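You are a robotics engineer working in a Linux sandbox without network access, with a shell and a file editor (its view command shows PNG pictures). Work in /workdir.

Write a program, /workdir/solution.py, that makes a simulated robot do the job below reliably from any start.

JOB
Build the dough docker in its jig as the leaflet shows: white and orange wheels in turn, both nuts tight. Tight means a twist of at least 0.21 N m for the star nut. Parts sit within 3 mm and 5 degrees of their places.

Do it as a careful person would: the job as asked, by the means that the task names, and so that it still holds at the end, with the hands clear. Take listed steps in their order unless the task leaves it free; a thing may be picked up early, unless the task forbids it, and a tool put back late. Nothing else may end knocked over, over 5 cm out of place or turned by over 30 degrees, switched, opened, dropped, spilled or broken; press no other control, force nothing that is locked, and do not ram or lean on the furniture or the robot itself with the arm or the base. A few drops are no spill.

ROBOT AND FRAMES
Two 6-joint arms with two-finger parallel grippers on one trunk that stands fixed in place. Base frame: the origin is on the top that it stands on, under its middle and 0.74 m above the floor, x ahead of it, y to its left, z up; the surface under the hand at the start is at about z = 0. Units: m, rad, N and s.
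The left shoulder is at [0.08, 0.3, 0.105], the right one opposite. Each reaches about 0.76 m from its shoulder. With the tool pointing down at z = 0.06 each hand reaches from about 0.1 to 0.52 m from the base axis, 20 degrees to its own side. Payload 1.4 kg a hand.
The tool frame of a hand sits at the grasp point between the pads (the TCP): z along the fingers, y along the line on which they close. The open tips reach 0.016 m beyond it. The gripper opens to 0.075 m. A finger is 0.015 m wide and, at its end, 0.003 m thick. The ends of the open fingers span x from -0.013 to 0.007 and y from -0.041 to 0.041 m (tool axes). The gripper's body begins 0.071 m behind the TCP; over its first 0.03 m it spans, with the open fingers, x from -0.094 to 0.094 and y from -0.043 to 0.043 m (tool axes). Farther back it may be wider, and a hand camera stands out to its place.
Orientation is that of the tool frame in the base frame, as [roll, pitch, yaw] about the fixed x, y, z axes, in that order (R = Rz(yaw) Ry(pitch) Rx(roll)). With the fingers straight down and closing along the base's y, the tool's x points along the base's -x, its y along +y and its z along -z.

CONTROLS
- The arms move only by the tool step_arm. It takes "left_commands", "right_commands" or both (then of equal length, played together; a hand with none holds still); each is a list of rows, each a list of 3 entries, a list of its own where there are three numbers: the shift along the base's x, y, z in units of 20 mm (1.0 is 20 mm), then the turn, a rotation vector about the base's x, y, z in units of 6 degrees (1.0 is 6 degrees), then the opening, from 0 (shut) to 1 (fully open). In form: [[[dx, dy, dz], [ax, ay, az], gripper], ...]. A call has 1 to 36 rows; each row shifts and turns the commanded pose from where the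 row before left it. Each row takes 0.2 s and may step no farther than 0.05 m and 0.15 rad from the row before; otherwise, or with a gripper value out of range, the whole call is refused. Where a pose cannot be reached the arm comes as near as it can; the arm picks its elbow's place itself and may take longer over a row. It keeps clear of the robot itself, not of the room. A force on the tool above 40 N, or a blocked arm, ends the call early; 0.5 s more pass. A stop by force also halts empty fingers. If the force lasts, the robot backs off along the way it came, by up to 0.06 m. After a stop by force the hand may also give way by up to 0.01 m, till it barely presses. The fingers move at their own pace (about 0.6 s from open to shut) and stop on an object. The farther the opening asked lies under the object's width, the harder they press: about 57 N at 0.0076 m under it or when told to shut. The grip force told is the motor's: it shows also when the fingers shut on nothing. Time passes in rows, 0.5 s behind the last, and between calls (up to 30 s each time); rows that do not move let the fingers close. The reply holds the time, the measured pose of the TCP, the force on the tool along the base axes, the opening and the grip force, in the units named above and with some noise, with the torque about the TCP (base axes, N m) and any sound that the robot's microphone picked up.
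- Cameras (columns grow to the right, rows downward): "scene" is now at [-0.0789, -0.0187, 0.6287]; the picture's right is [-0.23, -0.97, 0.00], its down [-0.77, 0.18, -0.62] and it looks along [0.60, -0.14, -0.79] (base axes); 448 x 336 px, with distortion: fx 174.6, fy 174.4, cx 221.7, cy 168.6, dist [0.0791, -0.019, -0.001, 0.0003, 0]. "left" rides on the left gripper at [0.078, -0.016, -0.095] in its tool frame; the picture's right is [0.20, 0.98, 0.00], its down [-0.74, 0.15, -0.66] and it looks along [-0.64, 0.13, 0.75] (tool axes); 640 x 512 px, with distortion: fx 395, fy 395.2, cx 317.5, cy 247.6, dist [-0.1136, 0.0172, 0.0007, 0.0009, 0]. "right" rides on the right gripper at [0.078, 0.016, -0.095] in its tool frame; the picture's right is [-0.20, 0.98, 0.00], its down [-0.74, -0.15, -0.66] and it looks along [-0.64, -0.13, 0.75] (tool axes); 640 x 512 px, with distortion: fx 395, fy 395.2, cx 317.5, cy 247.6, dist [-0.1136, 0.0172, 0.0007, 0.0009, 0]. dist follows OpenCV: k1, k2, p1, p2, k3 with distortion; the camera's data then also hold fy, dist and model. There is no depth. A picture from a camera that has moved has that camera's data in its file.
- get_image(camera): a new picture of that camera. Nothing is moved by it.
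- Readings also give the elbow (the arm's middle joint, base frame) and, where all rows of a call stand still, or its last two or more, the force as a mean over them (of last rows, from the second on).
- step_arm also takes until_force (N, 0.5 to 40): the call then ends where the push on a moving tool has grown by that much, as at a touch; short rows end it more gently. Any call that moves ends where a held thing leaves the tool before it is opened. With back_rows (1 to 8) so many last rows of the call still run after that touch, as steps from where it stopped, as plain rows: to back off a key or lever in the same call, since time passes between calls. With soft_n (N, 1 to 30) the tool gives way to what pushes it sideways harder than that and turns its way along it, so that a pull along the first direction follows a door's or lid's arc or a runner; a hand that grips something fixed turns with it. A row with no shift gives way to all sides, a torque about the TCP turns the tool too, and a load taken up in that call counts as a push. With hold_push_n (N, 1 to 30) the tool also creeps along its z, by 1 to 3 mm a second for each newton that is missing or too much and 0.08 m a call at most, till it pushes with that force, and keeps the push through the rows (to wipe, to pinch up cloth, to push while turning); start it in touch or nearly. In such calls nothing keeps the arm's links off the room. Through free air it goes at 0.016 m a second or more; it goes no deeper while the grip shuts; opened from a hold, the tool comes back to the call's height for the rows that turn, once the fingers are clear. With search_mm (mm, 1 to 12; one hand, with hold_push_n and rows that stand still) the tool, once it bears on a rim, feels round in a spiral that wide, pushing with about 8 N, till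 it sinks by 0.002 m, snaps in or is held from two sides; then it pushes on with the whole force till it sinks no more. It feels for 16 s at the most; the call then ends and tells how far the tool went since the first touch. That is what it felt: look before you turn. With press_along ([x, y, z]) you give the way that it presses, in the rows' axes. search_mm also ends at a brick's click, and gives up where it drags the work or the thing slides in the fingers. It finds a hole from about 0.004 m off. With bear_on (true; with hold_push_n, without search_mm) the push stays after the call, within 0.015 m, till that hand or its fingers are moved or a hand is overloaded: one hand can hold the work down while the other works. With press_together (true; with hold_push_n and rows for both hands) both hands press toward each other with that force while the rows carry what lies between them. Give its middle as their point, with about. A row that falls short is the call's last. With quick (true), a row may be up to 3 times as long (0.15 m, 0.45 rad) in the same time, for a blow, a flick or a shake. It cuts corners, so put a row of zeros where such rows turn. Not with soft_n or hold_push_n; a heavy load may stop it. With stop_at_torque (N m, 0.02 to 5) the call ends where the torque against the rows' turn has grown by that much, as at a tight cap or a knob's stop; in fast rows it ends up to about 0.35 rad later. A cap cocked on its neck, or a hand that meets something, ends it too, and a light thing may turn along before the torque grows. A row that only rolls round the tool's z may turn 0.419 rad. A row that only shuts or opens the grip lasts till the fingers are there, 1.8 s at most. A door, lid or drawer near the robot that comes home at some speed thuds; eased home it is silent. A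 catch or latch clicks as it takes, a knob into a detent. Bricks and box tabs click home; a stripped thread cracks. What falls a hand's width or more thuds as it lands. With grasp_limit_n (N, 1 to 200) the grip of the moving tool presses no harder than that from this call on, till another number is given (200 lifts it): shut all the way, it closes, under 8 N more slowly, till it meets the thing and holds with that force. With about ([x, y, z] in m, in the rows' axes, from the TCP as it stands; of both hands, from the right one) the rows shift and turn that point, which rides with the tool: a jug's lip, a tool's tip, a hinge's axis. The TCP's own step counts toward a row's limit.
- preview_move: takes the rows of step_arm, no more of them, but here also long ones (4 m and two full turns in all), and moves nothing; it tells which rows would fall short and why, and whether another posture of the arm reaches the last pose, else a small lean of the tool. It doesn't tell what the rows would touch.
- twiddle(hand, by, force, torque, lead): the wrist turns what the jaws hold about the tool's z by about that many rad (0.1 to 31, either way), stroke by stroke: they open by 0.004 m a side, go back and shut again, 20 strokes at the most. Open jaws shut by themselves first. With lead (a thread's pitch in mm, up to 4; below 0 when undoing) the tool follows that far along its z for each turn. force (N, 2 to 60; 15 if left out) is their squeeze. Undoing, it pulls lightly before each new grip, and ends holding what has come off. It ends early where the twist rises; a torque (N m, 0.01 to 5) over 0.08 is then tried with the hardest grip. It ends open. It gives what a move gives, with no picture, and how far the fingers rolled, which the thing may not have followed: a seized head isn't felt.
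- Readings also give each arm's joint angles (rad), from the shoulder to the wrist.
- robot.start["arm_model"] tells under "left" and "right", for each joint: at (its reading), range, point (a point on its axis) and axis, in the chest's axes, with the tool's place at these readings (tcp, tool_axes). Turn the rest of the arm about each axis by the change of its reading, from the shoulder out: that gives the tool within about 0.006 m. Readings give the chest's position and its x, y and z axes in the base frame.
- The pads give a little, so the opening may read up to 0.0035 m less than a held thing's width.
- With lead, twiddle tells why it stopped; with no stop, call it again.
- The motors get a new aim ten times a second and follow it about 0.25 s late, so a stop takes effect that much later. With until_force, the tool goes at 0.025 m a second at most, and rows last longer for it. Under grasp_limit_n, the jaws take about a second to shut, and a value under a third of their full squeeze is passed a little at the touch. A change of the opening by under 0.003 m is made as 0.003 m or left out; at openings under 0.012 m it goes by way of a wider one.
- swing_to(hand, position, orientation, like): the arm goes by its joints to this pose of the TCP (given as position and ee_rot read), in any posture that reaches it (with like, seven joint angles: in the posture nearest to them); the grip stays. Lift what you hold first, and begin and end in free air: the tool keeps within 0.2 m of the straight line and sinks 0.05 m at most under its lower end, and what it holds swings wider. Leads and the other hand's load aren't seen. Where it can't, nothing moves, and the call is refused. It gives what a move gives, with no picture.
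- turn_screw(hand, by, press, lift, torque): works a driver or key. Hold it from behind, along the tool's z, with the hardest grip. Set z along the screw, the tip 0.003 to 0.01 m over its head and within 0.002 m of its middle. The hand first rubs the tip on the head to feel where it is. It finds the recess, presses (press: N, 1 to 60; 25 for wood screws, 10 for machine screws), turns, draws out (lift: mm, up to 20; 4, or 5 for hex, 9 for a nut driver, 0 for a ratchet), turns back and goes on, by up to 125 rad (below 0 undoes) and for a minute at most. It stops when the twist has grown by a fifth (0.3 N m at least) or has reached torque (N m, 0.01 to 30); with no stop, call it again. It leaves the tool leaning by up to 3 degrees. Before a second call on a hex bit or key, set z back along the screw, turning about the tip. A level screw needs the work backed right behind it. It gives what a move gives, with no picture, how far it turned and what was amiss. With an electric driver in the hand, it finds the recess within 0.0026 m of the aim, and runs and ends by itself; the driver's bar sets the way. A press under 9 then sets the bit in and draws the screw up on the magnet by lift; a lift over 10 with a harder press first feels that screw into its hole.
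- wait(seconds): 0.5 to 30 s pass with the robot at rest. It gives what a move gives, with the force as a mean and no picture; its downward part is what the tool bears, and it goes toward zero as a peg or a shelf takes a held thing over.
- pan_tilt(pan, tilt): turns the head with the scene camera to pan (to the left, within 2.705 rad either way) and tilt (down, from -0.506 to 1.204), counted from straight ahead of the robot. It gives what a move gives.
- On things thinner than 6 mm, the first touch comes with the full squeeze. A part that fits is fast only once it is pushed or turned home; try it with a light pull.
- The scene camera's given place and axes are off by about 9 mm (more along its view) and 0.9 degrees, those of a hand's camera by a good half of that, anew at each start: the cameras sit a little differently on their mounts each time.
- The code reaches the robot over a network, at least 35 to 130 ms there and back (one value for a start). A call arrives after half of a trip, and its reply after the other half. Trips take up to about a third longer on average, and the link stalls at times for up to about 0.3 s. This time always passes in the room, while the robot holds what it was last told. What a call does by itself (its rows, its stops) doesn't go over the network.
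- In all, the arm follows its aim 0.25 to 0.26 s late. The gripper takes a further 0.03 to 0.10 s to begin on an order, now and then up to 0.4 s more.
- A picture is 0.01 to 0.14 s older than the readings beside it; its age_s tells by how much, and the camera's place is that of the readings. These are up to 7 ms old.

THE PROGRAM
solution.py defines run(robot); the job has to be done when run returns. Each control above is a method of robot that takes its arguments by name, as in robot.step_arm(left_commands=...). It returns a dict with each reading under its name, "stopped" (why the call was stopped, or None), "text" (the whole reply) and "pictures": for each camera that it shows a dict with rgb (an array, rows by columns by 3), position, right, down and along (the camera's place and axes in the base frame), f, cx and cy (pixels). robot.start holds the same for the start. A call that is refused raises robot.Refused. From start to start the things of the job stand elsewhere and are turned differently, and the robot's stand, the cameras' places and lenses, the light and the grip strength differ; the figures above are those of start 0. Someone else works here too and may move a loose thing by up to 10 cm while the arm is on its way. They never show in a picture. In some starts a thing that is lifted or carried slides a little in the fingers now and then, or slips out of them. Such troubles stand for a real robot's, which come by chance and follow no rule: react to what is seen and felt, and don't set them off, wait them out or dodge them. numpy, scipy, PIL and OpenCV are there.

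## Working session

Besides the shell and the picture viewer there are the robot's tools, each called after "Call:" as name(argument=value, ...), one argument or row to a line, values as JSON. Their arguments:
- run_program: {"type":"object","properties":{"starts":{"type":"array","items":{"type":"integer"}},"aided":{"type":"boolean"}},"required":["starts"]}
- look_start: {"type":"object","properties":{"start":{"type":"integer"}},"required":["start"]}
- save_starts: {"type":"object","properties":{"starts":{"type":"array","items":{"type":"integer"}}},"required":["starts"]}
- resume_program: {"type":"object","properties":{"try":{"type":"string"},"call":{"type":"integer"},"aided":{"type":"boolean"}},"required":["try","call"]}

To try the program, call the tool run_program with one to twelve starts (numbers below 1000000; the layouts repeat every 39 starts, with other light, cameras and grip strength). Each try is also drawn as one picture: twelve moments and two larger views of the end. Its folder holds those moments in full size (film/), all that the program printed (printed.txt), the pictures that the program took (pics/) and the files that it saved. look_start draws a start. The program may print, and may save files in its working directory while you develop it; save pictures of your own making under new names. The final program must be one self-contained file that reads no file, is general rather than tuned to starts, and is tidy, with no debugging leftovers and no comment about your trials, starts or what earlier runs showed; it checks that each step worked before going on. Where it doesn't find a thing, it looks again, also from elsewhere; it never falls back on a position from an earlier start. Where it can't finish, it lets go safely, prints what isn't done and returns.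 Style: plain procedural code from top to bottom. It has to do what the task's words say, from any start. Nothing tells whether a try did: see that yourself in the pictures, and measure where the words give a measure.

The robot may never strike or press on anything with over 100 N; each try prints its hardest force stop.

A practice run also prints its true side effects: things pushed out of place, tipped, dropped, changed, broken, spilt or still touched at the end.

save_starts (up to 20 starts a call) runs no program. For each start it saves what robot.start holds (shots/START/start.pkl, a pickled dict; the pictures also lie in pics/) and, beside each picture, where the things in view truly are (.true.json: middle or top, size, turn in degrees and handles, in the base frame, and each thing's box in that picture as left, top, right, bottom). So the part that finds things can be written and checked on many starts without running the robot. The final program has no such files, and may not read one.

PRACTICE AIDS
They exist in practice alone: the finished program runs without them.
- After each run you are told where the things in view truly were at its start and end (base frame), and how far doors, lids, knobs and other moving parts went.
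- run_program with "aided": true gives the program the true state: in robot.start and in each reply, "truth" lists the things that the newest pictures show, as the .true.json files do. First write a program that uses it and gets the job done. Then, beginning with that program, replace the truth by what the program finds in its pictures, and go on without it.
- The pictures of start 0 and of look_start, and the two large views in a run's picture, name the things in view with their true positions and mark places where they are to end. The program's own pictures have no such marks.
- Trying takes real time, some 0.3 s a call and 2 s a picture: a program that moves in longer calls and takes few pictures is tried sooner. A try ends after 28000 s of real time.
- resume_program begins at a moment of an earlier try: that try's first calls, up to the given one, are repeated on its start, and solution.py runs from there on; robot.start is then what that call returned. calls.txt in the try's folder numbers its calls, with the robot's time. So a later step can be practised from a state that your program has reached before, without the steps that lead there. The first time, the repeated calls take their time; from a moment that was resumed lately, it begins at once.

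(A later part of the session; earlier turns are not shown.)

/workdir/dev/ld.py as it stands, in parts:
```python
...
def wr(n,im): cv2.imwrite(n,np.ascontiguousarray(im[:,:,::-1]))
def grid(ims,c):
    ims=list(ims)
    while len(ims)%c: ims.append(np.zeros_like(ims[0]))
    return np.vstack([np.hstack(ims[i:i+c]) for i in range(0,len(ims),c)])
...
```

```bash
cd /workdir && cat src/a_kin.py src/b_shapes.py src/c_motion.py
```

```text
import numpy as np
import cv2
from scipy.spatial import ConvexHull
from scipy.spatial.transform import Rotation

DEG = np.pi / 180
X, Y, Z = np.eye(3)
HANDS = ("left", "right")

# ---------------------------------------------------------------- kinematics
# Joint angles are counted about +z, +y, +y, +y, +z, +x from the pose in which the upper arm
# stands upright and the tool points ahead. A pose is a 4 x 4 matrix, lengths are in metres.

BASE = {"left": np.array([0.06, 0.3, 0.0]), "right": np.array([0.06, -0.3, 0.0])}
SIGNS = {"left": np.array([-1, 1, 1, 1, 1, -1]), "right": np.array([1, 1, 1, 1, -1, 1])}
AXES = np.array([Z, Y, Y, Y, Z, X])
LINKS = np.array([[0, 0, 0], [0.02, 0, 0.105], [0, 0, 0.264], [0.245, 0, 0.06], [0.074, 0, 0], [0, 0, 0]])
WRIST = np.array([-0.044, 0, -0.1663])
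TOOL_AT_ZERO = np.array([-Z, Y, X]).T
LOW = np.array([-2.58, -1.536, -1.535, -1.536, -1.535, -2.059])
HIGH = np.array([2.58, 2.059, 1.483, 1.536, 1.535, 2.059])


def turn(axis, angle):
    """Rotation matrices about a unit axis, for one angle or an array of them."""
    k = np.cross(np.eye(3), axis)
    angle = np.asarray(angle, float)[..., None, None]
    return np.eye(3) + np.sin(angle) * k + (1 - np.cos(angle)) * (k @ k)


def pose(position=(0, 0, 0), rotation=np.eye(3)):
    position, rotation = np.asarray(position, float), np.asarray(rotation, float)
    out = np.zeros(np.broadcast_shapes(position.shape[:-1], rotation.shape[:-2]) + (4, 4))
    out[..., :3, :3], out[..., :3, 3], out[..., 3, 3] = rotation, position, 1
    return out


def inverse(t):
    back = np.swapaxes(t[..., :3, :3], -1, -2)
    return pose(-(back @ t[..., :3, 3:])[..., 0], back)


def apply(t, points):
    return np.asarray(points, float) @ np.swapaxes(t[..., :3, :3], -1, -2) + t[..., None, :3, 3].reshape(
        t.shape[:-2] + (1,) * (np.ndim(points) > 1) + (3,))


def rotvec(rotation):
    return Rotation.from_matrix(rotation).as_rotvec()


def rotmat(vector):
    return Rotation.from_rotvec(vector).as_matrix()


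def chain(hand, q):
    """Tool pose, joint places and joint axes for joint angles of shape (..., 6)."""
    q = np.asarray(q, float)
    rotation, place, places, axes = np.eye(3), BASE[hand] + np.zeros(q.shape[:-1] + (3,)), [], []
    for i in range(6):
        place = place + rotation @ LINKS[i]
        rotation = rotation @ turn(AXES[i], q[..., i])
        places.append(place)
        axes.append(rotation @ AXES[i])
    rotation = rotation @ TOOL_AT_ZERO
    return pose(place - rotation @ WRIST, rotation), np.stack(places, -2), np.stack(axes, -2)


def forward(hand, q):
    return chain(hand, q)[0]


def backward(hand, tool):
    """Joint angles (elbow up) for tool poses; NaN where the arm is too short."""
    wrist = tool[..., :3, 3] + tool[..., :3, :3] @ WRIST - BASE[hand]
    q1 = np.arctan2(wrist[..., 1], wrist[..., 0])
    m = turn(Z, -q1) @ tool[..., :3, :3] @ TOOL_AT_ZERO.T
    pitch = np.arctan2(-m[..., 2, 0], m[..., 0, 0])
    q5 = np.arcsin(np.clip(m[..., 1, 0], -1, 1))
    q6 = np.arctan2(-m[..., 1, 2], m[..., 1, 1])
    ahead = np.hypot(wrist[..., 0], wrist[..., 1]) - LINKS[1, 0] - LINKS[4, 0] * np.cos(pitch)
    up = wrist[..., 2] - LINKS[1, 2] + LINKS[4, 0] * np.sin(pitch)
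    upper, fore = LINKS[2, 2], np.linalg.norm(LINKS[3])
    cosine = (ahead ** 2 + up ** 2 - upper ** 2 - fore ** 2) / (2 * upper * fore)
    bend = np.arccos(np.where(np.abs(cosine) < 1, cosine, np.nan))
    q2 = np.arctan2(ahead, up) - np.arctan2(fore * np.sin(bend), upper + fore * np.cos(bend))
    q3 = bend - np.arctan2(LINKS[3, 0], LINKS[3, 2])
    return np.stack([q1, q2, q3, pitch - q2 - q3, q5, q6], -1)


def joint_margin(q):
    return np.nan_to_num(np.minimum(q - LOW, HIGH - q).min(-1), nan=-9)


def read_pose(reply, hand):
    return pose(reply[hand + "_position"], Rotation.from_euler("xyz", reply[hand + "_ee_rot"]).as_matrix())


def read_joints(reply, hand):
    return SIGNS[hand] * (np.delete(reply[hand + "_joint angles"], 2) - [0, 0, np.pi / 2, 0, np.pi / 2, 0])


# ---------------------------------------------------------------- shapes of the things
# A shape is a union of convex solids, each given by its corners in millimetres. It holds their
# planes, points along their edges (for fitting to pictures) and points on their skin.

def box(xs, ys, zs):
    return np.array([(x, y, z) for x in xs for y in ys for z in zs], float)


def lathe(*profile, sides=24):
    """Corners of a round solid about z from (radius, height) pairs."""
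    angle = np.arange(sides) * 2 * np.pi / sides
    around = np.c_[np.cos(angle), np.sin(angle), 0 * angle] * (1 + 3.6 / sides ** 2)
    return np.vstack([radius * around + height * Z for radius, height in profile])


def along_x(corners, height):
    return corners[:, [2, 0, 1]] + height * Z


def edge_points(a, b, normal, other_normal, spacing):
    """Rows of point, direction, both face normals and whether the edge is sharp."""
    length = np.linalg.norm(b - a)
    n = max(1, round(length / spacing))
    return [np.r_[a + (b - a) * (i + 0.5) / n, (b - a) / length, normal, other_normal, abs(normal @ other_normal) < 0.5]
            for i in range(n)]


def shape(*solids, holes=(), spacing=3.0):
    """`holes` are the outlines of openings in faces that look up."""
    planes, edges, skin = [], [], []
    for corners in solids:
        hull = ConvexHull(corners)
        planes.append(np.unique(hull.equations.round(6), axis=0))
        for face, (triangle, neighbours) in enumerate(zip(corners[hull.simplices], hull.neighbors)):
            normal = hull.equations[face, :3]
            for k, other in enumerate(neighbours):
                if other > face and normal @ hull.equations[other, :3] < 0.9999:
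                    edges += edge_points(*np.delete(triangle, k, 0), normal, hull.equations[other, :3], spacing)
            n = int(np.ptp(triangle, axis=0).max() / 3) + 1
            i, j = np.tril_indices(n + 1)
            skin.append(np.c_[n - i, i - j, j] @ triangle / n)
    for outline in holes:
        for a, b in zip(outline, np.roll(outline, 1, 0)):
            edges += edge_points(a, b, Z, Z, 3.0)
            edges[-1][12] = 1
    edges, skin = np.array(edges), np.vstack(skin)
    edges[:, 12] += (edges[:, 6:9] == edges[:, 9:12]).all(1)
    skin = skin[np.unique((skin / 3).round(), axis=0, return_index=True)[1]]
    edges[:, :3] /= 1000
    return {"planes": np.vstack(planes) * [1, 1, 1, 0.001], "starts": np.cumsum([0] + [len(p) for p in planes[:-1]]),
            "edges": edges, "skin": skin / 1000, "solids": [corners / 1000 for corners in solids]}


def square(x, z, side=15.2):
    return np.array([[-1, -1, 0], [1, -1, 0], [1, 1, 0], [-1, 1, 0]]) * side / 2 + [x, 0, z]


def finger(side):
    """One finger in the tool frame, with its pad in the plane y = 0."""
    levels = [(16, 6, -5, 2.5), (-1.5, 6, -20, 5.5), (-12, 6, -27, 7.5), (-37, 6, -44, 19), (-50, 6, -66, 25),
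              (-68, 6, -85, 25)]
    cuts = [box((near, far), (0, side * thick), [z]) for z, near, far, thick in levels]
    return shape(np.vstack(cuts[:3]), np.vstack(cuts[2:4]), np.vstack(cuts[3:]))


STAR = np.arange(36) * 10 * DEG
SHAPES = {
    "jig": shape(box((-98.3, 98.3), (-47.9, 47.9), (0, 17.6)), box((73, 88.3), (-19.8, 19.8), (17, 68)),
                 box((73, 88.3), (-19.8, -11), (67, 90)), box((73, 88.3), (11, 19.8), (67, 90)),
                 holes=[square(x, 17.6) for x in (-58.5, -3.5)]
                 + [lathe((3.9, 19), sides=10) + [x, y, 0] for x in (-85.5, 85.5) for y in (-36.1, 36.1)], spacing=5),
    "rack": shape(box((-85, 85), (-34, 34), (0, 21)), spacing=5),
    "bolt": shape(box((-7, 7), (-7, 7), (0, 6)), lathe((4, 5), (4, 147.5), (2.5, 150), sides=16)),
    "side arm": shape(box((-40.8, 40.8), (-11.85, 11.85), (0, 8)),
                      holes=[lathe((4.7, 8), sides=12) + [x, 0, 0] for x in (-27.5, 27.5)]),
    "wheel": shape(lathe((14.9, 0), (14.9, 22)),
                   *[along_x(lathe((2.6, 14), (1.35, 28.3), sides=8), 11) @ turn(Z, i * 36 * DEG).T for i in range(10)],
                   holes=[lathe((4.45, 21), sides=12)]),
    "handle": shape(lathe((9, 0), (9, 112)), along_x(lathe((7, 8), (7, 30), sides=16), 56),
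                    along_x(lathe((7, 29), (11, 42), (11, 117), (7, 121), sides=16), 56),
                    holes=[lathe((4.8, 112), sides=12)]),
    "nut": shape(np.vstack([np.c_[np.cos(STAR), np.sin(STAR), 0 * STAR] * (15.25 - 0.66 * np.cos(6 * STAR))[:, None]
                            + z * Z for z in (6, 16)]), lathe((8, 0), (8, 7), sides=12),
                 holes=[lathe((3.2, 16), sides=10)]),
}
FINGERS = {side: finger(side) for side in (-1, 1)}
PALM = shape(box((-94, 10), (-50, 50), (-100, -67)), spacing=8)


def gripper(width):
    """The gripper's shapes with their poses in the tool frame."""
    return [(FINGERS[side], pose(side * width / 2 * Y)) for side in (-1, 1)] + [(PALM, np.eye(4))]


def distance_to(model, points):
    """Signed distance (a slight underestimate near corners) of points given in the shape's frame."""
    heights = points @ model["planes"][:, :3].T + model["planes"][:, 3]
    return np.maximum.reduceat(heights, model["starts"], -1).min(-1)


def hidden(model, eye, points, margin):
    """Which points the shape, grown by the margin, hides from the eye."""
    at_eye = model["planes"][:, :3] @ eye + model["planes"][:, 3] - margin
    at_point = points @ model["planes"][:, :3].T + model["planes"][:, 3] - margin
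    crossing = at_eye / (at_eye - at_point + 1e-12)
    enter = np.where(at_eye > 0, np.where(at_point > 0, 2, crossing), 0)
    leave = np.where((at_eye <= 0) & (at_point > 0), crossing, 1)
    return (np.maximum.reduceat(enter, model["starts"], 1) < np.minimum.reduceat(leave, model["starts"], 1)).any(1)


# ---------------------------------------------------------------- moving the soft arms
# A link stands at motor angle + offset + flex under gravity + backlash. A motor stops short of
# its command by a friction lag, which is learned for both directions and fed forward.

ARM = {hand: {
    "errors": np.zeros((4, 6)),  # rows: offsets, flex, backlash, camera mount
    "slack": np.zeros(6),
    "lag": np.array([[0.5, 1.0, 1.1, 1.3, 1.0, 0.85]] * 2) * DEG,
    "grip": 1.0, "held": None} for hand in HANDS}
BACKLASH = np.array([0.15, 0.04, 0.03, 0.05, 0.08, 0.08]) * DEG


def gravity_torque(hand, q):
    tool, places, axes = chain(hand, q)
    masses = ((0.9, 1, places[..., 2, :]), (0.7, 2, places[..., 3, :]), (0.6, 3, places[..., 4, :]),
              (0.8, 5, apply(tool, [-0.03, 0, -0.1])))
    return sum(9.8 * mass * (np.arange(6) <= last) * np.cross(axes, where[..., None, :] - places)[..., 2]
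               for mass, last, where in masses)


def link_errors(hand, q, slack):
    offset, flex, backlash = ARM[hand]["errors"][:3]
    return offset + flex * gravity_torque(hand, q) + (BACKLASH + backlash) * slack


def joints(hand):
    """The links' true angles now."""
    arm = ARM[hand]
    return arm["motors"] + link_errors(hand, arm["motors"], arm["slack"])


def tool_pose(hand):
    return forward(hand, joints(hand))


def follow_motors(arm, motors):
    arm["slack"] = np.clip(arm["slack"] - (motors - arm["motors"]) / BACKLASH, -1, 1)
    arm["motors"] = motors


def take_readings(reply):
    for hand, arm in ARM.items():
        motors = backward(hand, read_pose(reply, hand))
        if not np.abs(motors - read_joints(reply, hand)).max() < DEG:
            motors = read_joints(reply, hand)
        arm.setdefault("motors", motors)
        follow_motors(arm, motors)
        arm["width"] = reply[hand + "_width"]
        arm["reply"] = reply


def reset_command(robot, hand):
    """Makes the commanded pose known again: it is set to where the hand is."""
    reply = ARM[hand]["reply"]
    ARM[hand]["command"] = read_pose(reply, hand)
    take_readings(robot.swing_to(hand=hand, position=reply[hand + "_position"], orientation=reply[hand + "_ee_rot"],
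                                 like=reply[hand + "_joint angles"]))


def play(robot, hand, commands):
    """Sends joint commands as rows. False if the robot cut them short."""
    arm, rows = ARM[hand], []
    for goal in forward(hand, np.clip(commands, LOW + 0.002, HIGH - 0.002)):
        shift = goal[:3, 3] - arm["command"][:3, 3]
        spin = rotvec(goal[:3, :3] @ arm["command"][:3, :3].T)
        n = int(max(np.linalg.norm(shift) / 0.049, np.linalg.norm(spin) / 0.148)) + 1
        rows += [[(shift / n / 0.02).tolist(), (spin / n / (6 * DEG)).tolist(), float(arm["grip"])]] * n
        arm["command"] = goal
    for first in range(0, len(rows), 36):
        reply = robot.step_arm(**{hand + "_commands": rows[first:first + 36]})
        if reply["stopped"] or "out of reach" in reply["text"]:
            print("cut short:", reply["stopped"] or reply["text"].split("time_s")[0])
            take_readings(reply)
            reset_command(robot, hand)
            return False
    arm["reply"] = reply
    return True


def follow(robot, hand, path, free=True, push=0.0):
    """Takes the links through a path of true joint angles, one per row, against the friction lag."""
    arm = ARM[hand]
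    path = np.atleast_2d(path)
    links = np.vstack([joints(hand), path])
    way = np.zeros_like(path)
    rest = links[0].copy()
    for i, q in enumerate(path):
        moves = np.abs(q - rest) > 0.06 * DEG
        way[i] = np.where(moves, np.sign(q - rest), way[i - 1] if i else 0)
        rest[moves] = q[moves]
    motors = path - link_errors(hand, path - arm["errors"][0], np.where(way, -way, arm["slack"]))
    commands = motors + way * np.where(way > 0, arm["lag"][1], arm["lag"][0])
    lead = commands[0] - (path[0] - links[0])
    commands = np.vstack([lead, commands, commands[-1] + push])
    before = arm["motors"]
    if not play(robot, hand, commands):
        return False
    for i in range(len(motors) - 2):
        follow_motors(arm, motors[i])
    take_readings(arm["reply"])
    if free:
        lag = (commands[-1] - arm["motors"]) * way[-1]
        moved = (arm["motors"] - before) * way[-1] > 0.3 * DEG
        for j in np.flatnonzero(moved | (lag > np.where(way[-1] > 0, arm["lag"][1], arm["lag"][0]))):
            side = int(way[-1, j] > 0)
            arm["lag"][side, j] += 0.3 * np.clip(lag[j] - arm["lag"][side, j], -0.5 * DEG, 0.5 * DEG)
    return True


def joint_line(hand, start, goal, speed=0.035):
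    """An eased straight line in joint space, with at most `speed` metres a row."""
    tools = forward(hand, np.linspace(start, goal, 9))
    length = max(np.linalg.norm(np.diff(tools[:, :3, 3], axis=0), axis=1).sum(), 0.3 * np.abs(goal - start).max())
    n = int(1.5 * length / speed) + 2
    share = np.linspace(0, 1, n + 1)[1:, None]
    return start + (goal - start) * share ** 2 * (3 - 2 * share)


def set_grip(robot, hand, width):
    ARM[hand]["grip"] = min(width / 0.075, 1.0)
    take_readings(robot.step_arm(**{hand + "_commands": [[[0, 0, 0], [0, 0, 0], float(ARM[hand]["grip"])]]}))
    return ARM[hand]["width"]
```

```bash
cd /workdir && cat src/d_vision.py src/e_calib.py
```

```text
# ---------------------------------------------------------------- seeing

MOUNT = {"left": pose([0.0778, -0.0161, -0.0946], turn(Z, 78.3 * DEG) @ turn(X, -41.03 * DEG)),
         "right": pose([0.0779, 0.0161, -0.0952], turn(Z, 101.7 * DEG) @ turn(X, -41.03 * DEG))}
# Colours relative to the table's, as logarithms of red / green, green / blue and green.
COLOURS = {"table": [(0, 0, 0.2), (0, 0, -0.1), (0, 0.05, -0.45)], "white": [(-0.14, -0.26, 0.2), (-0.14, -0.26, -0.15)],
           "orange": [(0.44, 0.43, -0.5)], "blue": [(-0.58, -0.8, -0.55)],
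           "black": [(-0.15, -0.3, -0.8), (-0.15, -0.3, -1.3)], "brown": [(0.1, -0.17, -0.9)], "wood": [(0.14, 0.1, -0.3)]}


def nudged(t, step):
    """A pose shifted and turned in its own axes by the six numbers of `step`."""
    return t @ pose(step[:3], rotmat(step[3:]))


def difference(t, other):
    between = inverse(t) @ other
    return np.concatenate([between[..., :3, 3], rotvec(between[..., :3, :3])], -1)


def mount(hand):
    return nudged(MOUNT[hand], ARM[hand]["errors"][3])


def place_view(view):
    hand = view["hand"]
    view["tool"] = forward(hand, view["motors"] + link_errors(hand, view["motors"], view["slack"]))
    view["camera"] = view["tool"] @ mount(hand)


def to_pixels(view, points):
    """Pixels of points given in the base frame; far outside the picture if they are out of sight."""
    local = apply(inverse(view["camera"]), points)
    depth = np.maximum(local[:, 2], 1e-4)
    x, y = local[:, 0] / depth, local[:, 1] / depth
    r = np.minimum(x * x + y * y, 3)
    k1, k2, p1, p2 = view["dist"][:4]
    scale = 1 + k1 * r + k2 * r * r
    return np.c_[x * scale + 2 * p1 * x * y + p2 * (r + 2 * x * x),
                 y * scale + p1 * (r + 2 * y * y) + 2 * p2 * x * y] * view["lens"][[0, 1], [0, 1]] + view["lens"][:2, 2]


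def on_level(view, pixels, height):
    """Where the rays through pixels meet a level plane; NaN above the horizon."""
    flat = cv2.undistortPoints(np.array(pixels, float).reshape(-1, 1, 2), view["lens"], view["dist"])[:, 0]
    rays = np.c_[flat, np.ones(len(flat))] @ view["camera"][:3, :3].T
    reach = (height - view["camera"][2, 3]) / rays[:, 2]
    return view["camera"][:3, 3] + rays * np.where(reach > 0, reach, np.nan)[:, None]


def in_picture(pixels, border=4):
    return ((pixels > border) & (pixels < np.array([639, 511]) - border)).all(1)


def make_view(hand, picture):
    arm = ARM[hand]
    camera = pose(picture["position"], Rotation.from_matrix(
        np.array([picture["right"], picture["down"], picture["along"]]).T).as_matrix())
    view = {"hand": hand, "motors": backward(hand, camera @ inverse(MOUNT[hand])), "slack": arm["slack"].copy(),
            "width": arm["width"], "dist": np.array(picture["dist"], float), "sightings": [],
            "lens": np.array([[picture["f"], 0, picture["cx"]], [0, picture["fy"], picture["cy"]], [0, 0, 1]])}
    place_view(view)
    rgb = cv2.GaussianBlur(np.asarray(picture["rgb"], np.float32), (0, 0), 0.7) + 3
    smooth = np.log(cv2.GaussianBlur(rgb, (0, 0), 0.9))
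    tones = np.dstack([smooth[..., 0] - smooth[..., 1], smooth[..., 1] - smooth[..., 2], smooth[..., 1]])
    sample = tones[::4, ::4].reshape(-1, 3)
    woody = sample[(sample[:, 0] + sample[:, 1] > 0.3) & (sample[:, 1] > 0.18) & (sample[:, 1] < 0.75)]
    woody = woody[woody[:, 2] >= np.median(woody[:, 2]) - 0.15] if len(woody) else woody
    if len(woody) > 2500 or "table" not in arm:
        arm["table"] = np.median(woody if len(woody) else sample, axis=0)
    tones = (tones - arm["table"]).astype(np.float32)
    gaps = [np.min([((tones - np.float32(c)) ** 2) @ np.float32([1, 1, 0.12]) for c in shades], axis=0)
            for shades in COLOURS.values()]
    view["colours"], view["tones"] = np.argmin(gaps, axis=0), tones
    view["image"] = np.sqrt(rgb / np.float32(np.exp(arm["table"][2])))
    return view


def unhidden(view, model, where, points, blockers):
    """Which points of a shape at a pose are in sight of the camera."""
    eye = view["camera"][:3, 3]
    world = apply(where, points)
    keep = in_picture(to_pixels(view, world))
    own = [(part, view["tool"] @ place) for part, place in gripper(view["width"])]
    for other, place in [(model, where)] + own + list(blockers):
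        back = inverse(place)
        margin = -0.0003 if other is model and np.allclose(place, where, atol=0.02) else 0.0012
        keep[keep] = ~hidden(other, apply(back, eye), apply(back, world[keep]), margin)
    return keep


def visible_edges(view, model, where, blockers):
    edges = model["edges"]
    rays = apply(inverse(where), view["camera"][:3, 3]) - edges[:, :3]
    rays /= np.linalg.norm(rays, axis=1)[:, None]
    one, other = (rays * edges[:, 6:9]).sum(1), (rays * edges[:, 9:12]).sum(1)
    drawn = (one * other < 0) | (edges[:, 12] > 0) & (np.minimum(one, other) > 0.2)
    edges = edges[drawn & (np.abs((rays * edges[:, 3:6]).sum(1)) < 0.95)]
    return edges[unhidden(view, model, where, edges[:, :3], blockers)]


def edge_pixels(view, where, edges):
    pixels = to_pixels(view, apply(where, edges[:, :3]))
    along = to_pixels(view, apply(where, edges[:, :3] + 1e-4 * edges[:, 3:6])) - pixels
    return pixels, along[:, ::-1] * [-1, 1] / np.linalg.norm(along, axis=1)[:, None]


def nearest_edges(view, pixels, normals, reach):
    """Offset along each normal to the likeliest edge in the picture, and that edge's clearness (0 to 1)."""
    offsets = np.arange(-np.ceil(2 * reach) - 1, np.ceil(2 * reach) + 1.1, 0.5)
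    line = pixels[:, None] + offsets[:, None] * normals[:, None]
    profile = sum(cv2.remap(view["image"], (line + side * normals[:, None, ::-1] * [-1, 1]).astype(np.float32), None,
                            cv2.INTER_LINEAR, borderMode=cv2.BORDER_REPLICATE) for side in (-1, 0, 1)) / 3
    slope = np.linalg.norm(profile[:, 2:] - profile[:, :-2], axis=2)
    left, middle, right = slope[:, :-2], slope[:, 1:-1], slope[:, 2:]
    peak = offsets[2:-2] + 0.25 * (left - right) / np.minimum(left - 2 * middle + right, -1e-9)
    clear = np.where((middle >= left) & (middle >= right), middle ** 2 / (middle ** 2 + 0.035 ** 2), 0)
    pick = np.arange(len(pixels)), (clear * np.sqrt(middle) * np.exp(-0.5 * (peak / reach) ** 2)).argmax(1)
    return np.where(clear[pick] > 0, peak[pick], 0), clear[pick]


def refine(view, model, where, expected, spread, blockers=(), reach=3.0):
    """Fits a shape's edges to the picture. `spread` tells how far it may lie from the expected pose."""
    for reach in np.geomspace(reach, 0.9, 7):
        edges = visible_edges(view, model, where, blockers)
        if len(edges) < 12:
            return None
        pixels, normals = edge_pixels(view, where, edges)
        offsets, clear = nearest_edges(view, pixels, normals, reach)
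        moves = [np.tile(axis, (len(edges), 1)) for axis in np.eye(3)] + [np.cross(a, edges[:, :3]) for a in np.eye(3)]
        slopes = np.array([((to_pixels(view, apply(where, edges[:, :3] + 1e-5 * move)) - pixels) * normals).sum(1)
                           for move in moves]).T / 1e-5
        trust = clear * np.where(edges[:, 2] < 0.0005, 0.15, 1) / 0.7 ** 2
        step = np.zeros(6)
        for _ in range(3):
            weights = trust / (1 + ((offsets - slopes @ step) / (0.7 * reach)) ** 2) ** 2
            information, pull = slopes.T @ (slopes * weights[:, None]), slopes.T @ (weights * offsets)
            step = np.linalg.solve(information + np.diag(spread ** -2.0), pull + difference(where, expected) / spread ** 2)
        where = nudged(where, step)
    misses = offsets - slopes @ step
    return {"pose": where, "information": information, "pull": pull - information @ step, "count": len(edges),
            "score": np.mean(clear * (np.abs(misses) < 1.0)), "debug": (pixels, normals, misses, clear, edges), "slopes": slopes}


def edge_maps(view):
    """How clear an edge there is near each pixel, for eight directions of its normal."""
    if "edge maps" not in view:
        image = cv2.GaussianBlur(view["image"], (0, 0), 1.0)
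        dx, dy = (cv2.Sobel(image, -1, *order) / 8 for order in ((1, 0), (0, 1)))
        xx, xy, yy = (dx * dx).sum(2), (dx * dy).sum(2), (dy * dy).sum(2)
        maps = []
        for angle in np.arange(8) * np.pi / 8:
            c, s = np.cos(angle, dtype=np.float32), np.sin(angle, dtype=np.float32)
            across = c * c * xx + 2 * c * s * xy + s * s * yy
            maps.append(np.maximum(3 * across - 2 * (xx + yy), 0) / (xx + yy + np.float32(0.02 ** 2)))
        view["edge maps"] = np.array(maps)
    return view["edge maps"]


def colour_map(view, colour):
    return (view["colours"] == list(COLOURS).index(colour)).astype(np.float32)


def inner_pixels(view, model, where, blockers=()):
    """Rows and columns of pixels that surely show the shape at this pose."""
    mask = np.zeros((512, 640), np.uint8)
    for corners in model["solids"]:
        outline = cv2.convexHull(np.clip(to_pixels(view, apply(where, corners)), -5000, 5000).round().astype(np.int32))
        cv2.fillConvexPoly(mask, outline, 1)
    points = model["skin"][unhidden(view, model, where, model["skin"], blockers)]
    u, v = to_pixels(view, apply(where, points)).round().astype(int).T
    inside = cv2.erode(mask, np.ones((7, 7)))[v, u] > 0
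    return v[inside], u[inside]


def colour_share(view, model, where, colour, blockers=()):
    shown = colour_map(view, colour)[inner_pixels(view, model, where, blockers)]
    return shown.sum() / (len(shown) + 2)


def search(view, model, guess, radius, yaws=(0,), colour=None, blockers=()):
    """The pose near a guess, shifted level and turned about the vertical, that matches the picture best."""
    centre = apply(guess, model["skin"].mean(0))
    spot = to_pixels(view, centre[None])
    reach = int(min(radius * view["lens"][0, 0] / np.linalg.norm(centre - view["camera"][:3, 3]), 70)) + 1
    maps = edge_maps(view)
    if colour:
        maps = maps * (0.3 + 0.7 * cv2.dilate(colour_map(view, colour), np.ones((5, 5))))
    maps = np.pad(maps, ((0, 0), (reach, reach), (reach, reach)))
    best = (0, None)
    for yaw in yaws:
        where = pose(centre) @ pose(rotation=turn(Z, yaw)) @ pose(-centre) @ guess
        edges = visible_edges(view, model, where, blockers)
        if len(edges) < 12:
            continue
        pixels, normals = edge_pixels(view, where, edges[::1 + len(edges) // 150])
        bins = np.round(np.arctan2(normals[:, 1], normals[:, 0]) * 8 / np.pi).astype(int) % 8
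        votes = sum(maps[b, v:v + 2 * reach + 1, u:u + 2 * reach + 1] for b, (u, v) in zip(bins, pixels.round().astype(int)))
        votes = cv2.GaussianBlur(votes, (0, 0), 0.8) / (len(pixels) + 10)
        _, score, _, shift = cv2.minMaxLoc(votes)
        if score > best[0]:
            rays = on_level(view, np.vstack([spot, spot + shift - reach]), centre[2])
            best = (score, pose(rays[1] - rays[0]) @ where)
    return best[1] if best[1] is not None and np.isfinite(best[1]).all() else None


def blobs(view, colour, height, least, most):
    """Middles (at a height) of the patches of a colour that are between `least` and `most` square millimetres big."""
    mask = cv2.morphologyEx(colour_map(view, colour).astype(np.uint8), cv2.MORPH_OPEN, np.ones((5, 5)))
    _, _, stats, middles = cv2.connectedComponentsWithStats(mask)
    found = []
    for area, spot in zip(stats[1:, 4], on_level(view, middles, height)[1:]):
        size = area * (1000 * np.linalg.norm(spot - view["camera"][:3, 3]) / view["lens"][0, 0]) ** 2
        if least < size < most and 0 < spot[0] < 0.68 and abs(spot[1]) < 0.9:
            found.append(spot)
    return found


# For each kind: middle height, apparent size (mm2), yaws to try (degrees), search radius.
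LOOKS = {"jig": (0.02, 17000, range(-45, 46, 3), 0.06), "rack": (0.02, 11000, range(-45, 46, 3), 0.06),
         "handle": (0.08, 3500, range(-45, 46, 5), 0.06), "side arm": (0.006, 1900, range(-90, 90, 6), 0.015),
         "wheel": (0.014, 1100, range(0, 36, 6), 0.008), "nut": (0.012, 750, range(0, 60, 15), 0.006)}
KINDS = (("wheel", "white"), ("wheel", "orange"), ("side arm", "blue"), ("nut", "black"))


def standing(sink, lean):
    """How far a thing on the table may lie from a first guess."""
    return np.array([0.02, 0.02, sink, lean, lean, 0.3])


def fit_near(view, kind, colour, guess, radius, yaws, spread, blockers=()):
    """The fitted thing near a guess, or None if the picture does not bear it out."""
    model = SHAPES[kind]
    where = search(view, model, guess, radius, yaws, colour, blockers)
    fit = None if where is None else refine(view, model, where, where, spread, blockers, 3 + 250 * min(spread[2], 0.02))
    if fit and fit["score"] > 0.5 and colour_share(view, model, fit["pose"], colour, blockers) > 0.5:
        return dict(fit, kind=kind, colour=colour)
    return None


def detect(view, kind, colour, spread, blockers=()):
    """All things of a kind that stand on the table in this view."""
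    height, size, yaws, radius = LOOKS[kind]
    middle = SHAPES[kind]["skin"].mean(0) * [1, 1, 0] - 0.021 * (kind == "handle") * Z
    fits = [fit_near(view, kind, colour, pose(spot * [1, 1, 0] - middle), radius, np.array(yaws) * DEG, spread, blockers)
            for spot in blobs(view, colour, height, 0.4 * size, 2.2 * size)]
    return [fit for fit in fits if fit]


# ---------------------------------------------------------------- calibrating arms and cameras
# Every sighting of the jig, of a part on the table and of the fingers tells something about the
# arms' errors. All of them are solved together with the jig's place by least squares.

VIEWS = []
WORLD = {"jig": None, "things": []}
ERROR_SPREAD = np.array([[2 * DEG] * 6, [0.1 * DEG] * 6, [0.05 * DEG] * 6, [0.004] * 3 + [0.5 * DEG] * 3]).ravel()
VIEW_SPREAD = np.array([0.06, 0.04, 0.04, 0.06, 0.06, 0.06]) * DEG
FIT_FLOOR = {"jig": [0.2, 0.2, 0.3, 2, 2, 1], "table": [1e3, 1e3, 1, 15, 15, 1e3], "fingers": [0.2, 0.2, 0.2, 2, 2, 2]}


def add_sighting(view, fit, anchor):
    """Keeps a fit as a measurement in the camera's frame. The anchor tells what is known of the true pose."""
    covariance = np.linalg.inv(fit["information"] + np.eye(6))
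    floor = np.diag((np.array(FIT_FLOOR[anchor]) / 1000) ** 2)
    if anchor == "table":
        floor[2, 2] = (0.004 * np.linalg.norm(fit["pose"][:3, 3] - view["camera"][:3, 3])) ** 2
    view["sightings"].append({"anchor": anchor, "seen": inverse(view["camera"]) @ fit["pose"],
                              "offset": covariance @ fit["pull"],
                              "whiten": np.linalg.cholesky(np.linalg.inv(covariance + floor)).T})
    if len(view["sightings"]) == 1:
        VIEWS.append(view)


def levelled(where, height=0.0):
    return pose([*where[:2, 3], height], turn(Z, np.arctan2(where[1, 0], where[0, 0])))


def effect(where, axes, pivots):
    """How turning about these axes moves a thing, as columns of six numbers in its own axes."""
    return np.c_[np.cross(axes, where[:3, 3] - pivots) @ where[:3, :3], axes @ where[:3, :3]].T


def view_equations(view):
    """Whitened misfits of a view's sightings and their slopes: by its arm's 24 errors, then the jig's x, y, yaw."""
    hand = view["hand"]
    place_view(view)
    _, places, axes = chain(hand, backward(hand, view["tool"]))
    camera, torque = view["camera"], gravity_torque(hand, view["motors"])
    misfits, slopes = [], []
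    for sighting in view["sightings"]:
        anchor, seen = sighting["anchor"], camera @ sighting["seen"]
        true = {"jig": WORLD["jig"], "table": levelled(seen), "fingers": view["tool"]}[anchor]
        by_joint = effect(seen, axes, places) * (anchor != "fingers")
        by_mount = np.c_[np.r_[seen[:3, :3].T @ camera[:3, :3], np.zeros((3, 3))],
                         effect(seen, camera[:3, :3].T, camera[:3, 3])]
        slope = np.c_[by_joint, by_joint * torque, by_joint * view["slack"], by_mount,
                      -np.eye(6)[:, [0, 1, 5]] * (anchor == "jig")]
        misfit = sighting["whiten"] @ (difference(seen, true) - sighting["offset"])
        slope = sighting["whiten"] @ slope
        wobble = slope[:, :6] * VIEW_SPREAD
        surprise = misfit @ np.linalg.solve(np.eye(6) + wobble @ wobble.T, misfit)
        sighting["surprise"] = surprise
        misfits.append((misfit, surprise))
        slopes.append(slope)
    return misfits, slopes


def calibrate(rounds=2, tolerance=25.0):
    for _ in range(rounds):
        errors = np.r_[ARM["left"]["errors"].ravel(), ARM["right"]["errors"].ravel(), 0, 0, 0]
        stiffness = np.r_[ERROR_SPREAD, ERROR_SPREAD, 1, 1, 1] ** -2.0
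        normal, pull = np.diag(stiffness), -stiffness * errors
        for view in VIEWS:
            misfits, slopes = view_equations(view)
            trust = [1 / np.sqrt(1 + surprise / tolerance) for _, surprise in misfits]
            misfit = np.concatenate([m * t for (m, _), t in zip(misfits, trust)])
            slope = np.vstack([s * t for s, t in zip(slopes, trust)])
            wobble = slope[:, :6] * VIEW_SPREAD
            weighted = np.linalg.solve(np.eye(len(slope)) + wobble @ wobble.T, slope).T
            columns = np.r_[np.arange(24) + 24 * HANDS.index(view["hand"]), 48:51]
            normal[np.ix_(columns, columns)] += weighted @ slope
            pull[columns] += weighted @ misfit
        step = np.linalg.solve(normal, pull)
        for i, hand in enumerate(HANDS):
            ARM[hand]["errors"] += step[24 * i:24 * i + 24].reshape(4, 6)
        if WORLD["jig"] is not None:
            WORLD["jig"] = nudged(WORLD["jig"], np.r_[step[48:50], 0, 0, 0, step[50]])
    WORLD["normal"] = normal
    for view in VIEWS:
        place_view(view)
```

```bash
cd /workdir && cat dev/ld.py dev/t5.py dev/dims.py dev/t10.py dev/x_survey.py dev/t9.py
```

```text
import sys,pickle,time,glob
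for f in ('a_kin','b_shapes','c_motion','d_vision','e_calib'):
    try: exec(compile(open(f'/workdir/src/{f}.py').read(),f,'exec'))
    except FileNotFoundError: pass
np.set_printoptions(precision=2,suppress=True,linewidth=200)
def views(run):
    V=[]
    for h in HANDS: ARM[h].pop('table',None); ARM[h]['errors'][:]=0
    for l in pickle.load(open(f'/workdir/runs/{run}/log.pkl','rb')):
        a=ARM[l['hand']]; a['slack']=l['slack']; a['width']=l['width']; v=make_view(l['hand'],l['pic']); v['log']=l; V.append(v)
    return V
def wr(n,im): cv2.imwrite(n,np.ascontiguousarray(im[:,:,::-1]))
def grid(ims,c):
    ims=list(ims)
    while len(ims)%c: ims.append(np.zeros_like(ims[0]))
    return np.vstack([np.hstack(ims[i:i+c]) for i in range(0,len(ims),c)])
def overlay(rgb,fits,s=2):
    im=cv2.resize(rgb,None,fx=s,fy=s,interpolation=cv2.INTER_CUBIC)
    for f in fits:
        for u,n,d,c,e in zip(*f['debug']):
            p=tuple(((u+0.5)*s-0.5).round().astype(int)); cv2.circle(im,p,int(s>2),(0,255,0) if abs(d)<0.7 and c>0.4 else (255,0,0) if c>0.4 else (255,255,0),-1) if s>2 else cv2.rectangle(im,p,(p[0]+1,p[1]+1),(0,255,0) if abs(d)<0.7 and c>0.4 else (255,0,0) if c>0.4 else (255,255,0),-1)
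    return im
PAL=np.array([(200,200,120),(255,255,255),(255,120,0),(0,60,255),(0,0,0),(120,50,50),(180,130,40)],np.uint8)
exec(open('dev/ld.py').read())
def cal(run,verbose=True):
    VIEWS.clear(); WORLD['jig']=None
    V=[v for v in views(run) if v['log']['tag']!='again']
    for stage,(sink,lean) in enumerate(((0.02,0.05),(0.006,0.02),(0.003,0.01))):
        t=time.time(); VIEWS.clear()
        for v in V:
            v['sightings']=[]; place_view(v); v['fits']=[]
            for k,c in KINDS:
                for f in detect(v,k,c,standing(sink,lean)): add_sighting(v,f,'table'); v['fits'].append(f)
            if stage:
                for f in detect(v,'jig','brown',standing(sink,lean)):
                    if WORLD['jig'] is None: WORLD['jig']=levelled(f['pose'])
                    add_sighting(v,f,'jig'); v['fits'].append(f)
        t1=time.time(); calibrate(2,1e4); calibrate(4)
        if verbose: print(run,stage,'t %.1f %.1f'%(t1-t,time.time()-t1),sum(len(v['fits']) for v in V),sum(f['kind']=='jig' for v in V for f in v['fits']),np.percentile([s['surprise'] for v in V for s in v['sightings']],[50,90,100]))
    if not verbose: return V
    sd=np.sqrt(np.diag(np.linalg.inv(WORLD['normal'])))
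    for i,h in enumerate(HANDS):
        e=ARM[h]['errors']; s=sd[24*i:24*i+24].reshape(4,6); print(h,e[0]/DEG,s[0]/DEG,e[1]/DEG,e[2]/DEG,e[3,:3]*1000,s[3,:3]*1000,e[3,3:]/DEG)
    print('jig',WORLD['jig'][:2,3]*1000,np.degrees(np.arctan2(WORLD['jig'][1,0],WORLD['jig'][0,0])))
    return V
if __name__=='__main__':
  for r in sys.argv[1:]:
    V=cal('009_start'+r)
    T={tuple(t['centre']):t for v in V for t in v['log']['truth']}; C=np.array(list(T)); E={}
    for v in V:
        for f,s in zip(v['fits'],v['sightings']):
            p=(v['camera']@s['seen'])[:3,3]
            if f['kind']!='jig': i=np.linalg.norm(C[:,:2]-p[:2],axis=1).argmin(); E.setdefault((v['hand'][0],f['kind'],f['colour'],*C[i,:2].tolist()),[]).append(np.r_[(p-C[i]*[1,1,0])*1000,f['score']])
    for k,e in E.items(): print(k,len(e),np.mean(e,0),np.std(e,0))
    wr('dev/m.png',grid([overlay(V[i]['log']['pic']['rgb'][:340],V[i]['fits'],1.5) for i in (3,4,5,11)],2))
exec(open('dev/ld.py').read())
def fit_dims(build,d,items,rounds=5,reach=3,sig=2.0,show=None,crop=None):
    keys=list(d); x=np.array([d[k] for k in keys],float); x0=x.copy()
    for it in range(rounds):
        m=build(**dict(zip(keys,x))); ms=[build(**dict(zip(keys,x+0.3*e))) for e in np.eye(len(x))]
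        A=np.eye(len(x))/sig**2; b=(x0-x)/sig**2; sc=[]
        for I in items:
            v=I['view']; f=refine(v,m,I['pose'],I.setdefault('exp',I['pose']),I['spread'],I.get('block',()),reach if it<2 else 2)
            if not f: continue
            I['pose']=f['pose']; I['fit']=f; px,n,miss,clear,e=f['debug']; sc.append(f['score'])
            r=(reach if it<2 else 1.5); miss,clear=nearest_edges(v,px,n,r); J=[]
            for mm in ms:
                p2,n2=edge_pixels(v,f['pose'],mm['edges']); D=np.linalg.norm(e[:,None,:3]-mm['edges'][None,:,:3],axis=2)+0.01*(1-np.abs(e[:,3:6]@mm['edges'][:,3:6].T)); j=D.argmin(1)
                dd=mm['edges'][j,:3]-e[:,:3]; dd-=e[:,3:6]*(dd*e[:,3:6]).sum(1)[:,None]; dd[np.linalg.norm(dd,axis=1)>0.0007]=0
                J.append(((to_pixels(v,apply(f['pose'],e[:,:3]+dd))-px)*n).sum(1)/0.3)
            J=np.c_[np.array(J).T,f['slopes']]; w=clear*np.where(e[:,2]<0.0005,0.15,1)/(1+(miss/r)**2)**2/0.5
            H=J.T@(J*w[:,None]); g=J.T@(w*miss); k=len(x); Hp=np.linalg.inv(H[k:,k:]+np.diag(I['spread']**-2.)); g[k:]+=difference(f['pose'],I['exp'])/I['spread']**2
            A+=H[:k,:k]-H[:k,k:]@Hp@H[k:,:k]; b+=g[:k]-H[:k,k:]@Hp@g[k:]
        x=x+np.clip(np.linalg.solve(A,b),-2,2)
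    print(len(sc),'score %.2f'%np.mean(sc),{k:'%.2f±%.2f'%(a,s) for k,a,s in zip(keys,x,np.sqrt(np.diag(np.linalg.inv(A))))})
    return dict(zip(keys,x))
def crops(items,size=400,pad=12):
    out=[]
    for I in items:
        px=I['fit']['debug'][0]; c=(px.min(0)+px.max(0))/2; r=np.ptp(px,axis=0).max()/2+pad; s=size/2/r
        M=np.array([[-s,0,size/2+s*c[0]],[0,-s,size/2+s*c[1]]]); im=cv2.warpAffine(I['view']['log']['pic']['rgb'],M,(size,size),flags=cv2.INTER_CUBIC)
        for u,n,d,cl,e in zip(*I['fit']['debug']): cv2.circle(im,tuple((M@[*u,1]).round().astype(int)),1,(0,255,0) if abs(d)<0.7 and cl>0.4 else (255,0,0) if cl>0.4 else (255,255,0),-1)
        out.append(im)
    return out
exec(open('dev/dims.py').read())
V,E,J=pickle.load(open('dev/old7b.pkl','rb'))
def items(kind,far=0.3,sp=standing(0.001,0.004)):
    out=[]
    for v in V:
        for f,s in zip(v['fits'],v['fits']):
            if f['kind']==kind and v['hand']=='left' and np.linalg.norm(f['pose'][:3,3]-v['camera'][:3,3])<far: out.append(dict(view=v,pose=levelled(f['pose']),spread=sp))
    return out
def nut(r0,r1,bev,zb,boss,h):
    o=lambda z,d:np.c_[np.cos(STAR),np.sin(STAR),0*STAR]*(r0-d-r1*np.cos(6*STAR))[:,None]+z*Z
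    return shape(np.vstack([o(zb,0),o(16-bev,0),o(16,bev)]),lathe((boss,0),(boss,zb+1),sides=12),holes=[lathe((h,16),sides=12)])
I=items('nut'); fit_dims(nut,dict(r0=15.3,r1=0.66,bev=1,zb=6,boss=8,h=3.2),I); ims=crops(I[:4])
def wheel(hub,p0,p1,tip,hr,hz): return shape(lathe((hub,0),(hub,22)),*[along_x(lathe((p0,14),(p1,tip),sides=8),11)@turn(Z,i*36*DEG).T for i in range(10)],holes=[lathe((hr,22),sides=12)])
I=items('wheel',0.26); fit_dims(wheel,dict(hub=14.9,p0=2.6,p1=1.35,tip=28.3,hr=4.8,hz=0),I); ims+=crops(I[:4])
def arm(L,W,hp,hr): return shape(box((-L/2,L/2),(-W/2,W/2),(0,8)),holes=[lathe((hr,8),sides=12)+[x,0,0] for x in(-hp,hp)])
I=items('side arm'); fit_dims(arm,dict(L=81.6,W=23.7,hp=27.5,hr=4.7),I)
def jig(L,W,H,f0,f1,fw,fi,fz,ft,p1,p2,ps,sx,sy): return shape(box((-L/2,L/2),(-W/2,W/2),(0,H)),box((f0,f1),(-fw,fw),(17,fz)),box((f0,f1),(-fw,-fi),(fz-1,ft)),box((f0,f1),(fi,fw),(fz-1,ft)),holes=[square(x,H,ps) for x in(p1,p2)]+[lathe((3.9,H+1.4),sides=10)+[x,y,0] for x in(-sx,sx) for y in(-sy,sy)],spacing=5)
I=items('jig',0.4,standing(0.0007,0.002)); fit_dims(jig,dict(L=196.6,W=95.8,H=17.6,f0=73,f1=88.3,fw=19.8,fi=11,fz=70,ft=88,p1=-58.5,p2=-3.5,ps=15.2,sx=85.5,sy=36.1),I,reach=4,rounds=7); ims+=crops(I[3::5][:4])
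wr('dev/m.png',grid(ims,4))

import pickle
LOG=[]
def snap(robot,h,tag=''):
    r=robot.get_image(camera=h); a=ARM[h]; p=dict(r['pictures'][h])
    LOG.append(dict(hand=h,tag=tag,pic=p,truth=r.get('truth'),motors=a['motors'].copy(),slack=a['slack'].copy(),width=a['width'],cmd=backward(h,a['command'])))
def goq(robot,h,q):
    ok=follow(robot,h,joint_line(h,joints(h),np.array(q,float)))
    print(h,np.round(q,2),ok,np.round((joints(h)-q)/DEG,2))
def run(robot):
    take_readings(robot.start)
    for h in HANDS:
        a=ARM[h]; LOG.append(dict(hand=h,tag='start',pic=dict(robot.start['pictures'][h]),truth=robot.start.get('truth'),motors=a['motors'].copy(),slack=a['slack'].copy(),width=a['width']))
    for h in HANDS:
        q0=joints(h); reset_command(robot,h); print('sync',np.round((joints(h)-q0)/DEG,2),ARM[h]['reply']['time_s'])
        goq(robot,h,joints(h)-[0,0.5,0,0,0,0]); set_grip(robot,h,0)
        s=1 if h=='left' else -1
        goq(robot,h,[0.6*s,-0.5,0.1,1.3,0,0])
    for h in HANDS:
        s=1 if h=='left' else -1; M=np.array([s,1,1,1,s,s])
        for a in (0.9,0.45,0,-0.45,-0.9,-1.35) if h=='left' else (0,-0.45,-0.9,-1.35):
            goq(robot,h,M*[a,-0.2,0,1.42,0.45,1.57]); snap(robot,h,'A')
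        goq(robot,h,M*[a,-0.2,0,1.42,0.85,1.57]); snap(robot,h,'A')
        for a in (-0.6,-0.15,0.3,0.75,1.2) if h=='left' else (-0.6,-0.15,0.3):
            goq(robot,h,M*[a,0.25,-0.55,1.42,-0.45,-1.57]); snap(robot,h,'B')
        snap(robot,h,'again')
        goq(robot,h,M*[0,-0.3,0,1.4,0,0]); snap(robot,h,'C')
        goq(robot,h,M*[-0.8,-0.3,0,1.4,0,0]); snap(robot,h,'C')
        goq(robot,h,[0.6*s,-0.5,0.1,1.3,0,0])
        print(np.round(ARM[h]['lag']/DEG,2))
    pickle.dump(LOG,open('log.pkl','wb'))
exec(open('dev/dims.py').read())
V=views('old7'); VIEWS.clear()
# calibrate with tracked jig, start from earlier result
V0,E,J=pickle.load(open('dev/old7.pkl','rb'))
for h in HANDS: ARM[h]['errors'][:]=E[h]
WORLD['jig']=J
for stage in range(2):
    VIEWS.clear()
    for v in V:
        v['sightings']=[]; place_view(v); v['fits']=[]
        f=fit_near(v,'jig','brown',WORLD['jig'],0.012,[0],standing(0.004,0.01))
        if f: add_sighting(v,f,'jig'); v['fits'].append(f)
        for k,c in KINDS:
            for f in detect(v,k,c,standing(0.003,0.01)):
                if f['pose'][0,3]<0.55:
                    v['fits'].append(f)
                    if k!='nut': add_sighting(v,f,'table')
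    calibrate(4)
    for h in HANDS: e=ARM[h]['errors']; print(h,e[0]/DEG,e[1]/DEG,e[2]/DEG,e[3,:3]*1000,e[3,3:]/DEG)
    print(sum(f['kind']=='jig' for v in V for f in v['fits']),np.percentile([s['surprise'] for v in V for s in v['sightings']],[50,90,100]))
for v in V: v.pop('edge maps',None)
pickle.dump((V,{h:ARM[h]['errors'] for h in HANDS},WORLD['jig']),open('dev/old7b.pkl','wb'))
```

View /workdir/start0/pics/000_scene.png

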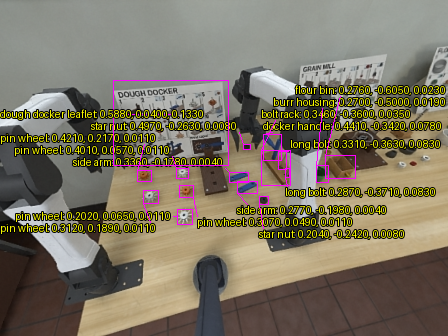

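```bash
cd /workdir && cat > dev/t11.py <<'E'
exec(open('dev/dims.py').read())
V,E,J=pickle.load(open('dev/old7b.pkl','rb'))
print(len(V)); 
wr('dev/m.png',grid([V[i]['log']['pic']['rgb'][::-1,::-1] for i in range(24,36)],3)[::1,::1])
for t in V[25]['log']['truth']: print(t)
print(J, E)
for i in range(24,36): print(i,V[i]['hand'],V[i]['width'],V[i]['tool'][:3,3])
E
python3 dev/t11.py; ls runs
```

```text
37
{'name': 'long bolt', 'centre': [0.283, -0.194, 0.083], 'size': [0.014, 0.014, 0.15], 'yaw': -96.0, 'tilt': 0, 'foot_top_z': [0.008, 0.158]}
{'name': 'side arm', 'centre': [0.448, 0.145, 0.004], 'size': [0.082, 0.024, 0.008], 'yaw': -102.0, 'tilt': 0, 'foot_top_z': [0.0, 0.008]}
{'name': 'long bolt', 'centre': [0.328, -0.198, 0.083], 'size': [0.014, 0.014, 0.15], 'yaw': -96.0, 'tilt': 0, 'foot_top_z': [0.008, 0.158]}
{'name': 'side arm', 'centre': [0.477, -0.127, 0.004], 'size': [0.082, 0.024, 0.008], 'yaw': -66.0, 'tilt': 0, 'foot_top_z': [0.0, 0.008]}
{'name': 'pin wheel', 'centre': [0.15, 0.093, 0.011], 'size': [0.057, 0.055, 0.022], 'yaw': -151.0, 'tilt': 0, 'foot_top_z': [0.0, 0.022]}
{'name': 'pin wheel', 'centre': [0.202, -0.003, 0.011], 'size': [0.057, 0.055, 0.022], 'yaw': -69.0, 'tilt': 0, 'foot_top_z': [0.0, 0.022]}
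{'name': 'pin wheel', 'centre': [0.348, 0.201, 0.011], 'size': [0.057, 0.055, 0.022], 'yaw': -120.0, 'tilt': 0, 'foot_top_z': [0.0, 0.022]}
{'name': 'pin wheel', 'centre': [0.382, 0.361, 0.011], 'size': [0.057, 0.055, 0.022], 'yaw': -29.0, 'tilt': 0, 'foot_top_z': [0.0, 0.022]}
{'name': 'pin wheel', 'centre': [0.266, 0.112, 0.011], 'size': [0.057, 0.055, 0.022], 'yaw': 3.0, 'tilt': 0, 'foot_top_z': [0.0, 0.022]}
{'name': 'docker handle', 'centre': [0.439, -0.209, 0.078], 'size': [0.022, 0.13, 0.112], 'yaw': -96.0, 'tilt': 2, 'foot_top_z': [0.021, 0.136]}
{'name': 'star nut', 'centre': [0.211, -0.198, 0.008], 'size': [0.032, 0.032, 0.016], 'yaw': 159.0, 'tilt': 0, 'foot_top_z': [0.0, 0.016]}
{'name': 'star nut', 'centre': [0.402, -0.073, 0.008], 'size': [0.032, 0.032, 0.016], 'yaw': -102.0, 'tilt': 0, 'foot_top_z': [0.0, 0.016]}
{'name': 'burr housing', 'centre': [0.27, -0.4, 0.019], 'size': [0.06, 0.06, 0.038], 'yaw': -90.0, 'tilt': 0, 'foot_top_z': [0.0, 0.038]}
{'name': 'bolt rack', 'centre': [0.343, -0.199, 0.035], 'size': [0.068, 0.17, 0.07], 'yaw': -96.0, 'tilt': 0, 'foot_top_z': [0.0, 0.07]}
{'name': 'hopper', 'centre': [0.39, -0.415, 0.023], 'size': [0.088, 0.088, 0.046], 'yaw': -90.0, 'tilt': 0, 'foot_top_z': [0.0, 0.046]}
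{'name': 'flour bin', 'centre': [0.276, -0.505, 0.023], 'size': [0.06, 0.1, 0.046], 'yaw': -90.0, 'tilt': 0, 'foot_top_z': [0.0, 0.046]}
[[ 1.   -0.01  0.    0.37]
 [ 0.01  1.    0.    0.04]
 [ 0.    0.    1.    0.  ]
 [ 0.    0.    0.    1.  ]] {'left': array([[-0.  ,  0.  , -0.01,  0.02,  0.05,  0.  ],
       [ 0.  , -0.  , -0.  , -0.  ,  0.  ,  0.  ],
       [ 0.  ,  0.  , -0.  , -0.  ,  0.  , -0.  ],
       [ 0.  ,  0.  , -0.  , -0.  , -0.  , -0.  ]]), 'right': array([[-0.  , -0.01, -0.02, -0.  ,  0.01,  0.  ],
       [ 0.  , -0.  ,  0.  ,  0.  ,  0.  ,  0.  ],
       [ 0.  , -0.  ,  0.  ,  0.  , -0.  ,  0.  ],
       [-0.  ,  0.  ,  0.  , -0.  ,  0.  ,  0.  ]])}
24 left 0.0751 [0.32 0.07 0.19]
25 left 0.0751 [ 0.33 -0.05  0.15]
26 left 0.0751 [ 0.29 -0.09  0.14]
27 left 0.0751 [ 0.39 -0.07  0.12]
28 right 0.0751 [ 0.21 -0.3   0.18]
29 right 0.0751 [ 0.27 -0.3   0.15]
30 right 0.0751 [ 0.33 -0.29  0.12]
31 right 0.0751 [ 0.33 -0.12  0.27]
32 right 0.0751 [ 0.32 -0.12  0.27]
33 right 0.0751 [ 0.32 -0.12  0.27]
34 left 0.0148 [0.38 0.11 0.12]
35 right 0.0751 [ 0.33 -0.12  0.27]
002_start1
004_start3
005_start3
006_start3
007_start3
008_start3
009_start0
009_start33
009_start34
009_start5
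old7
```

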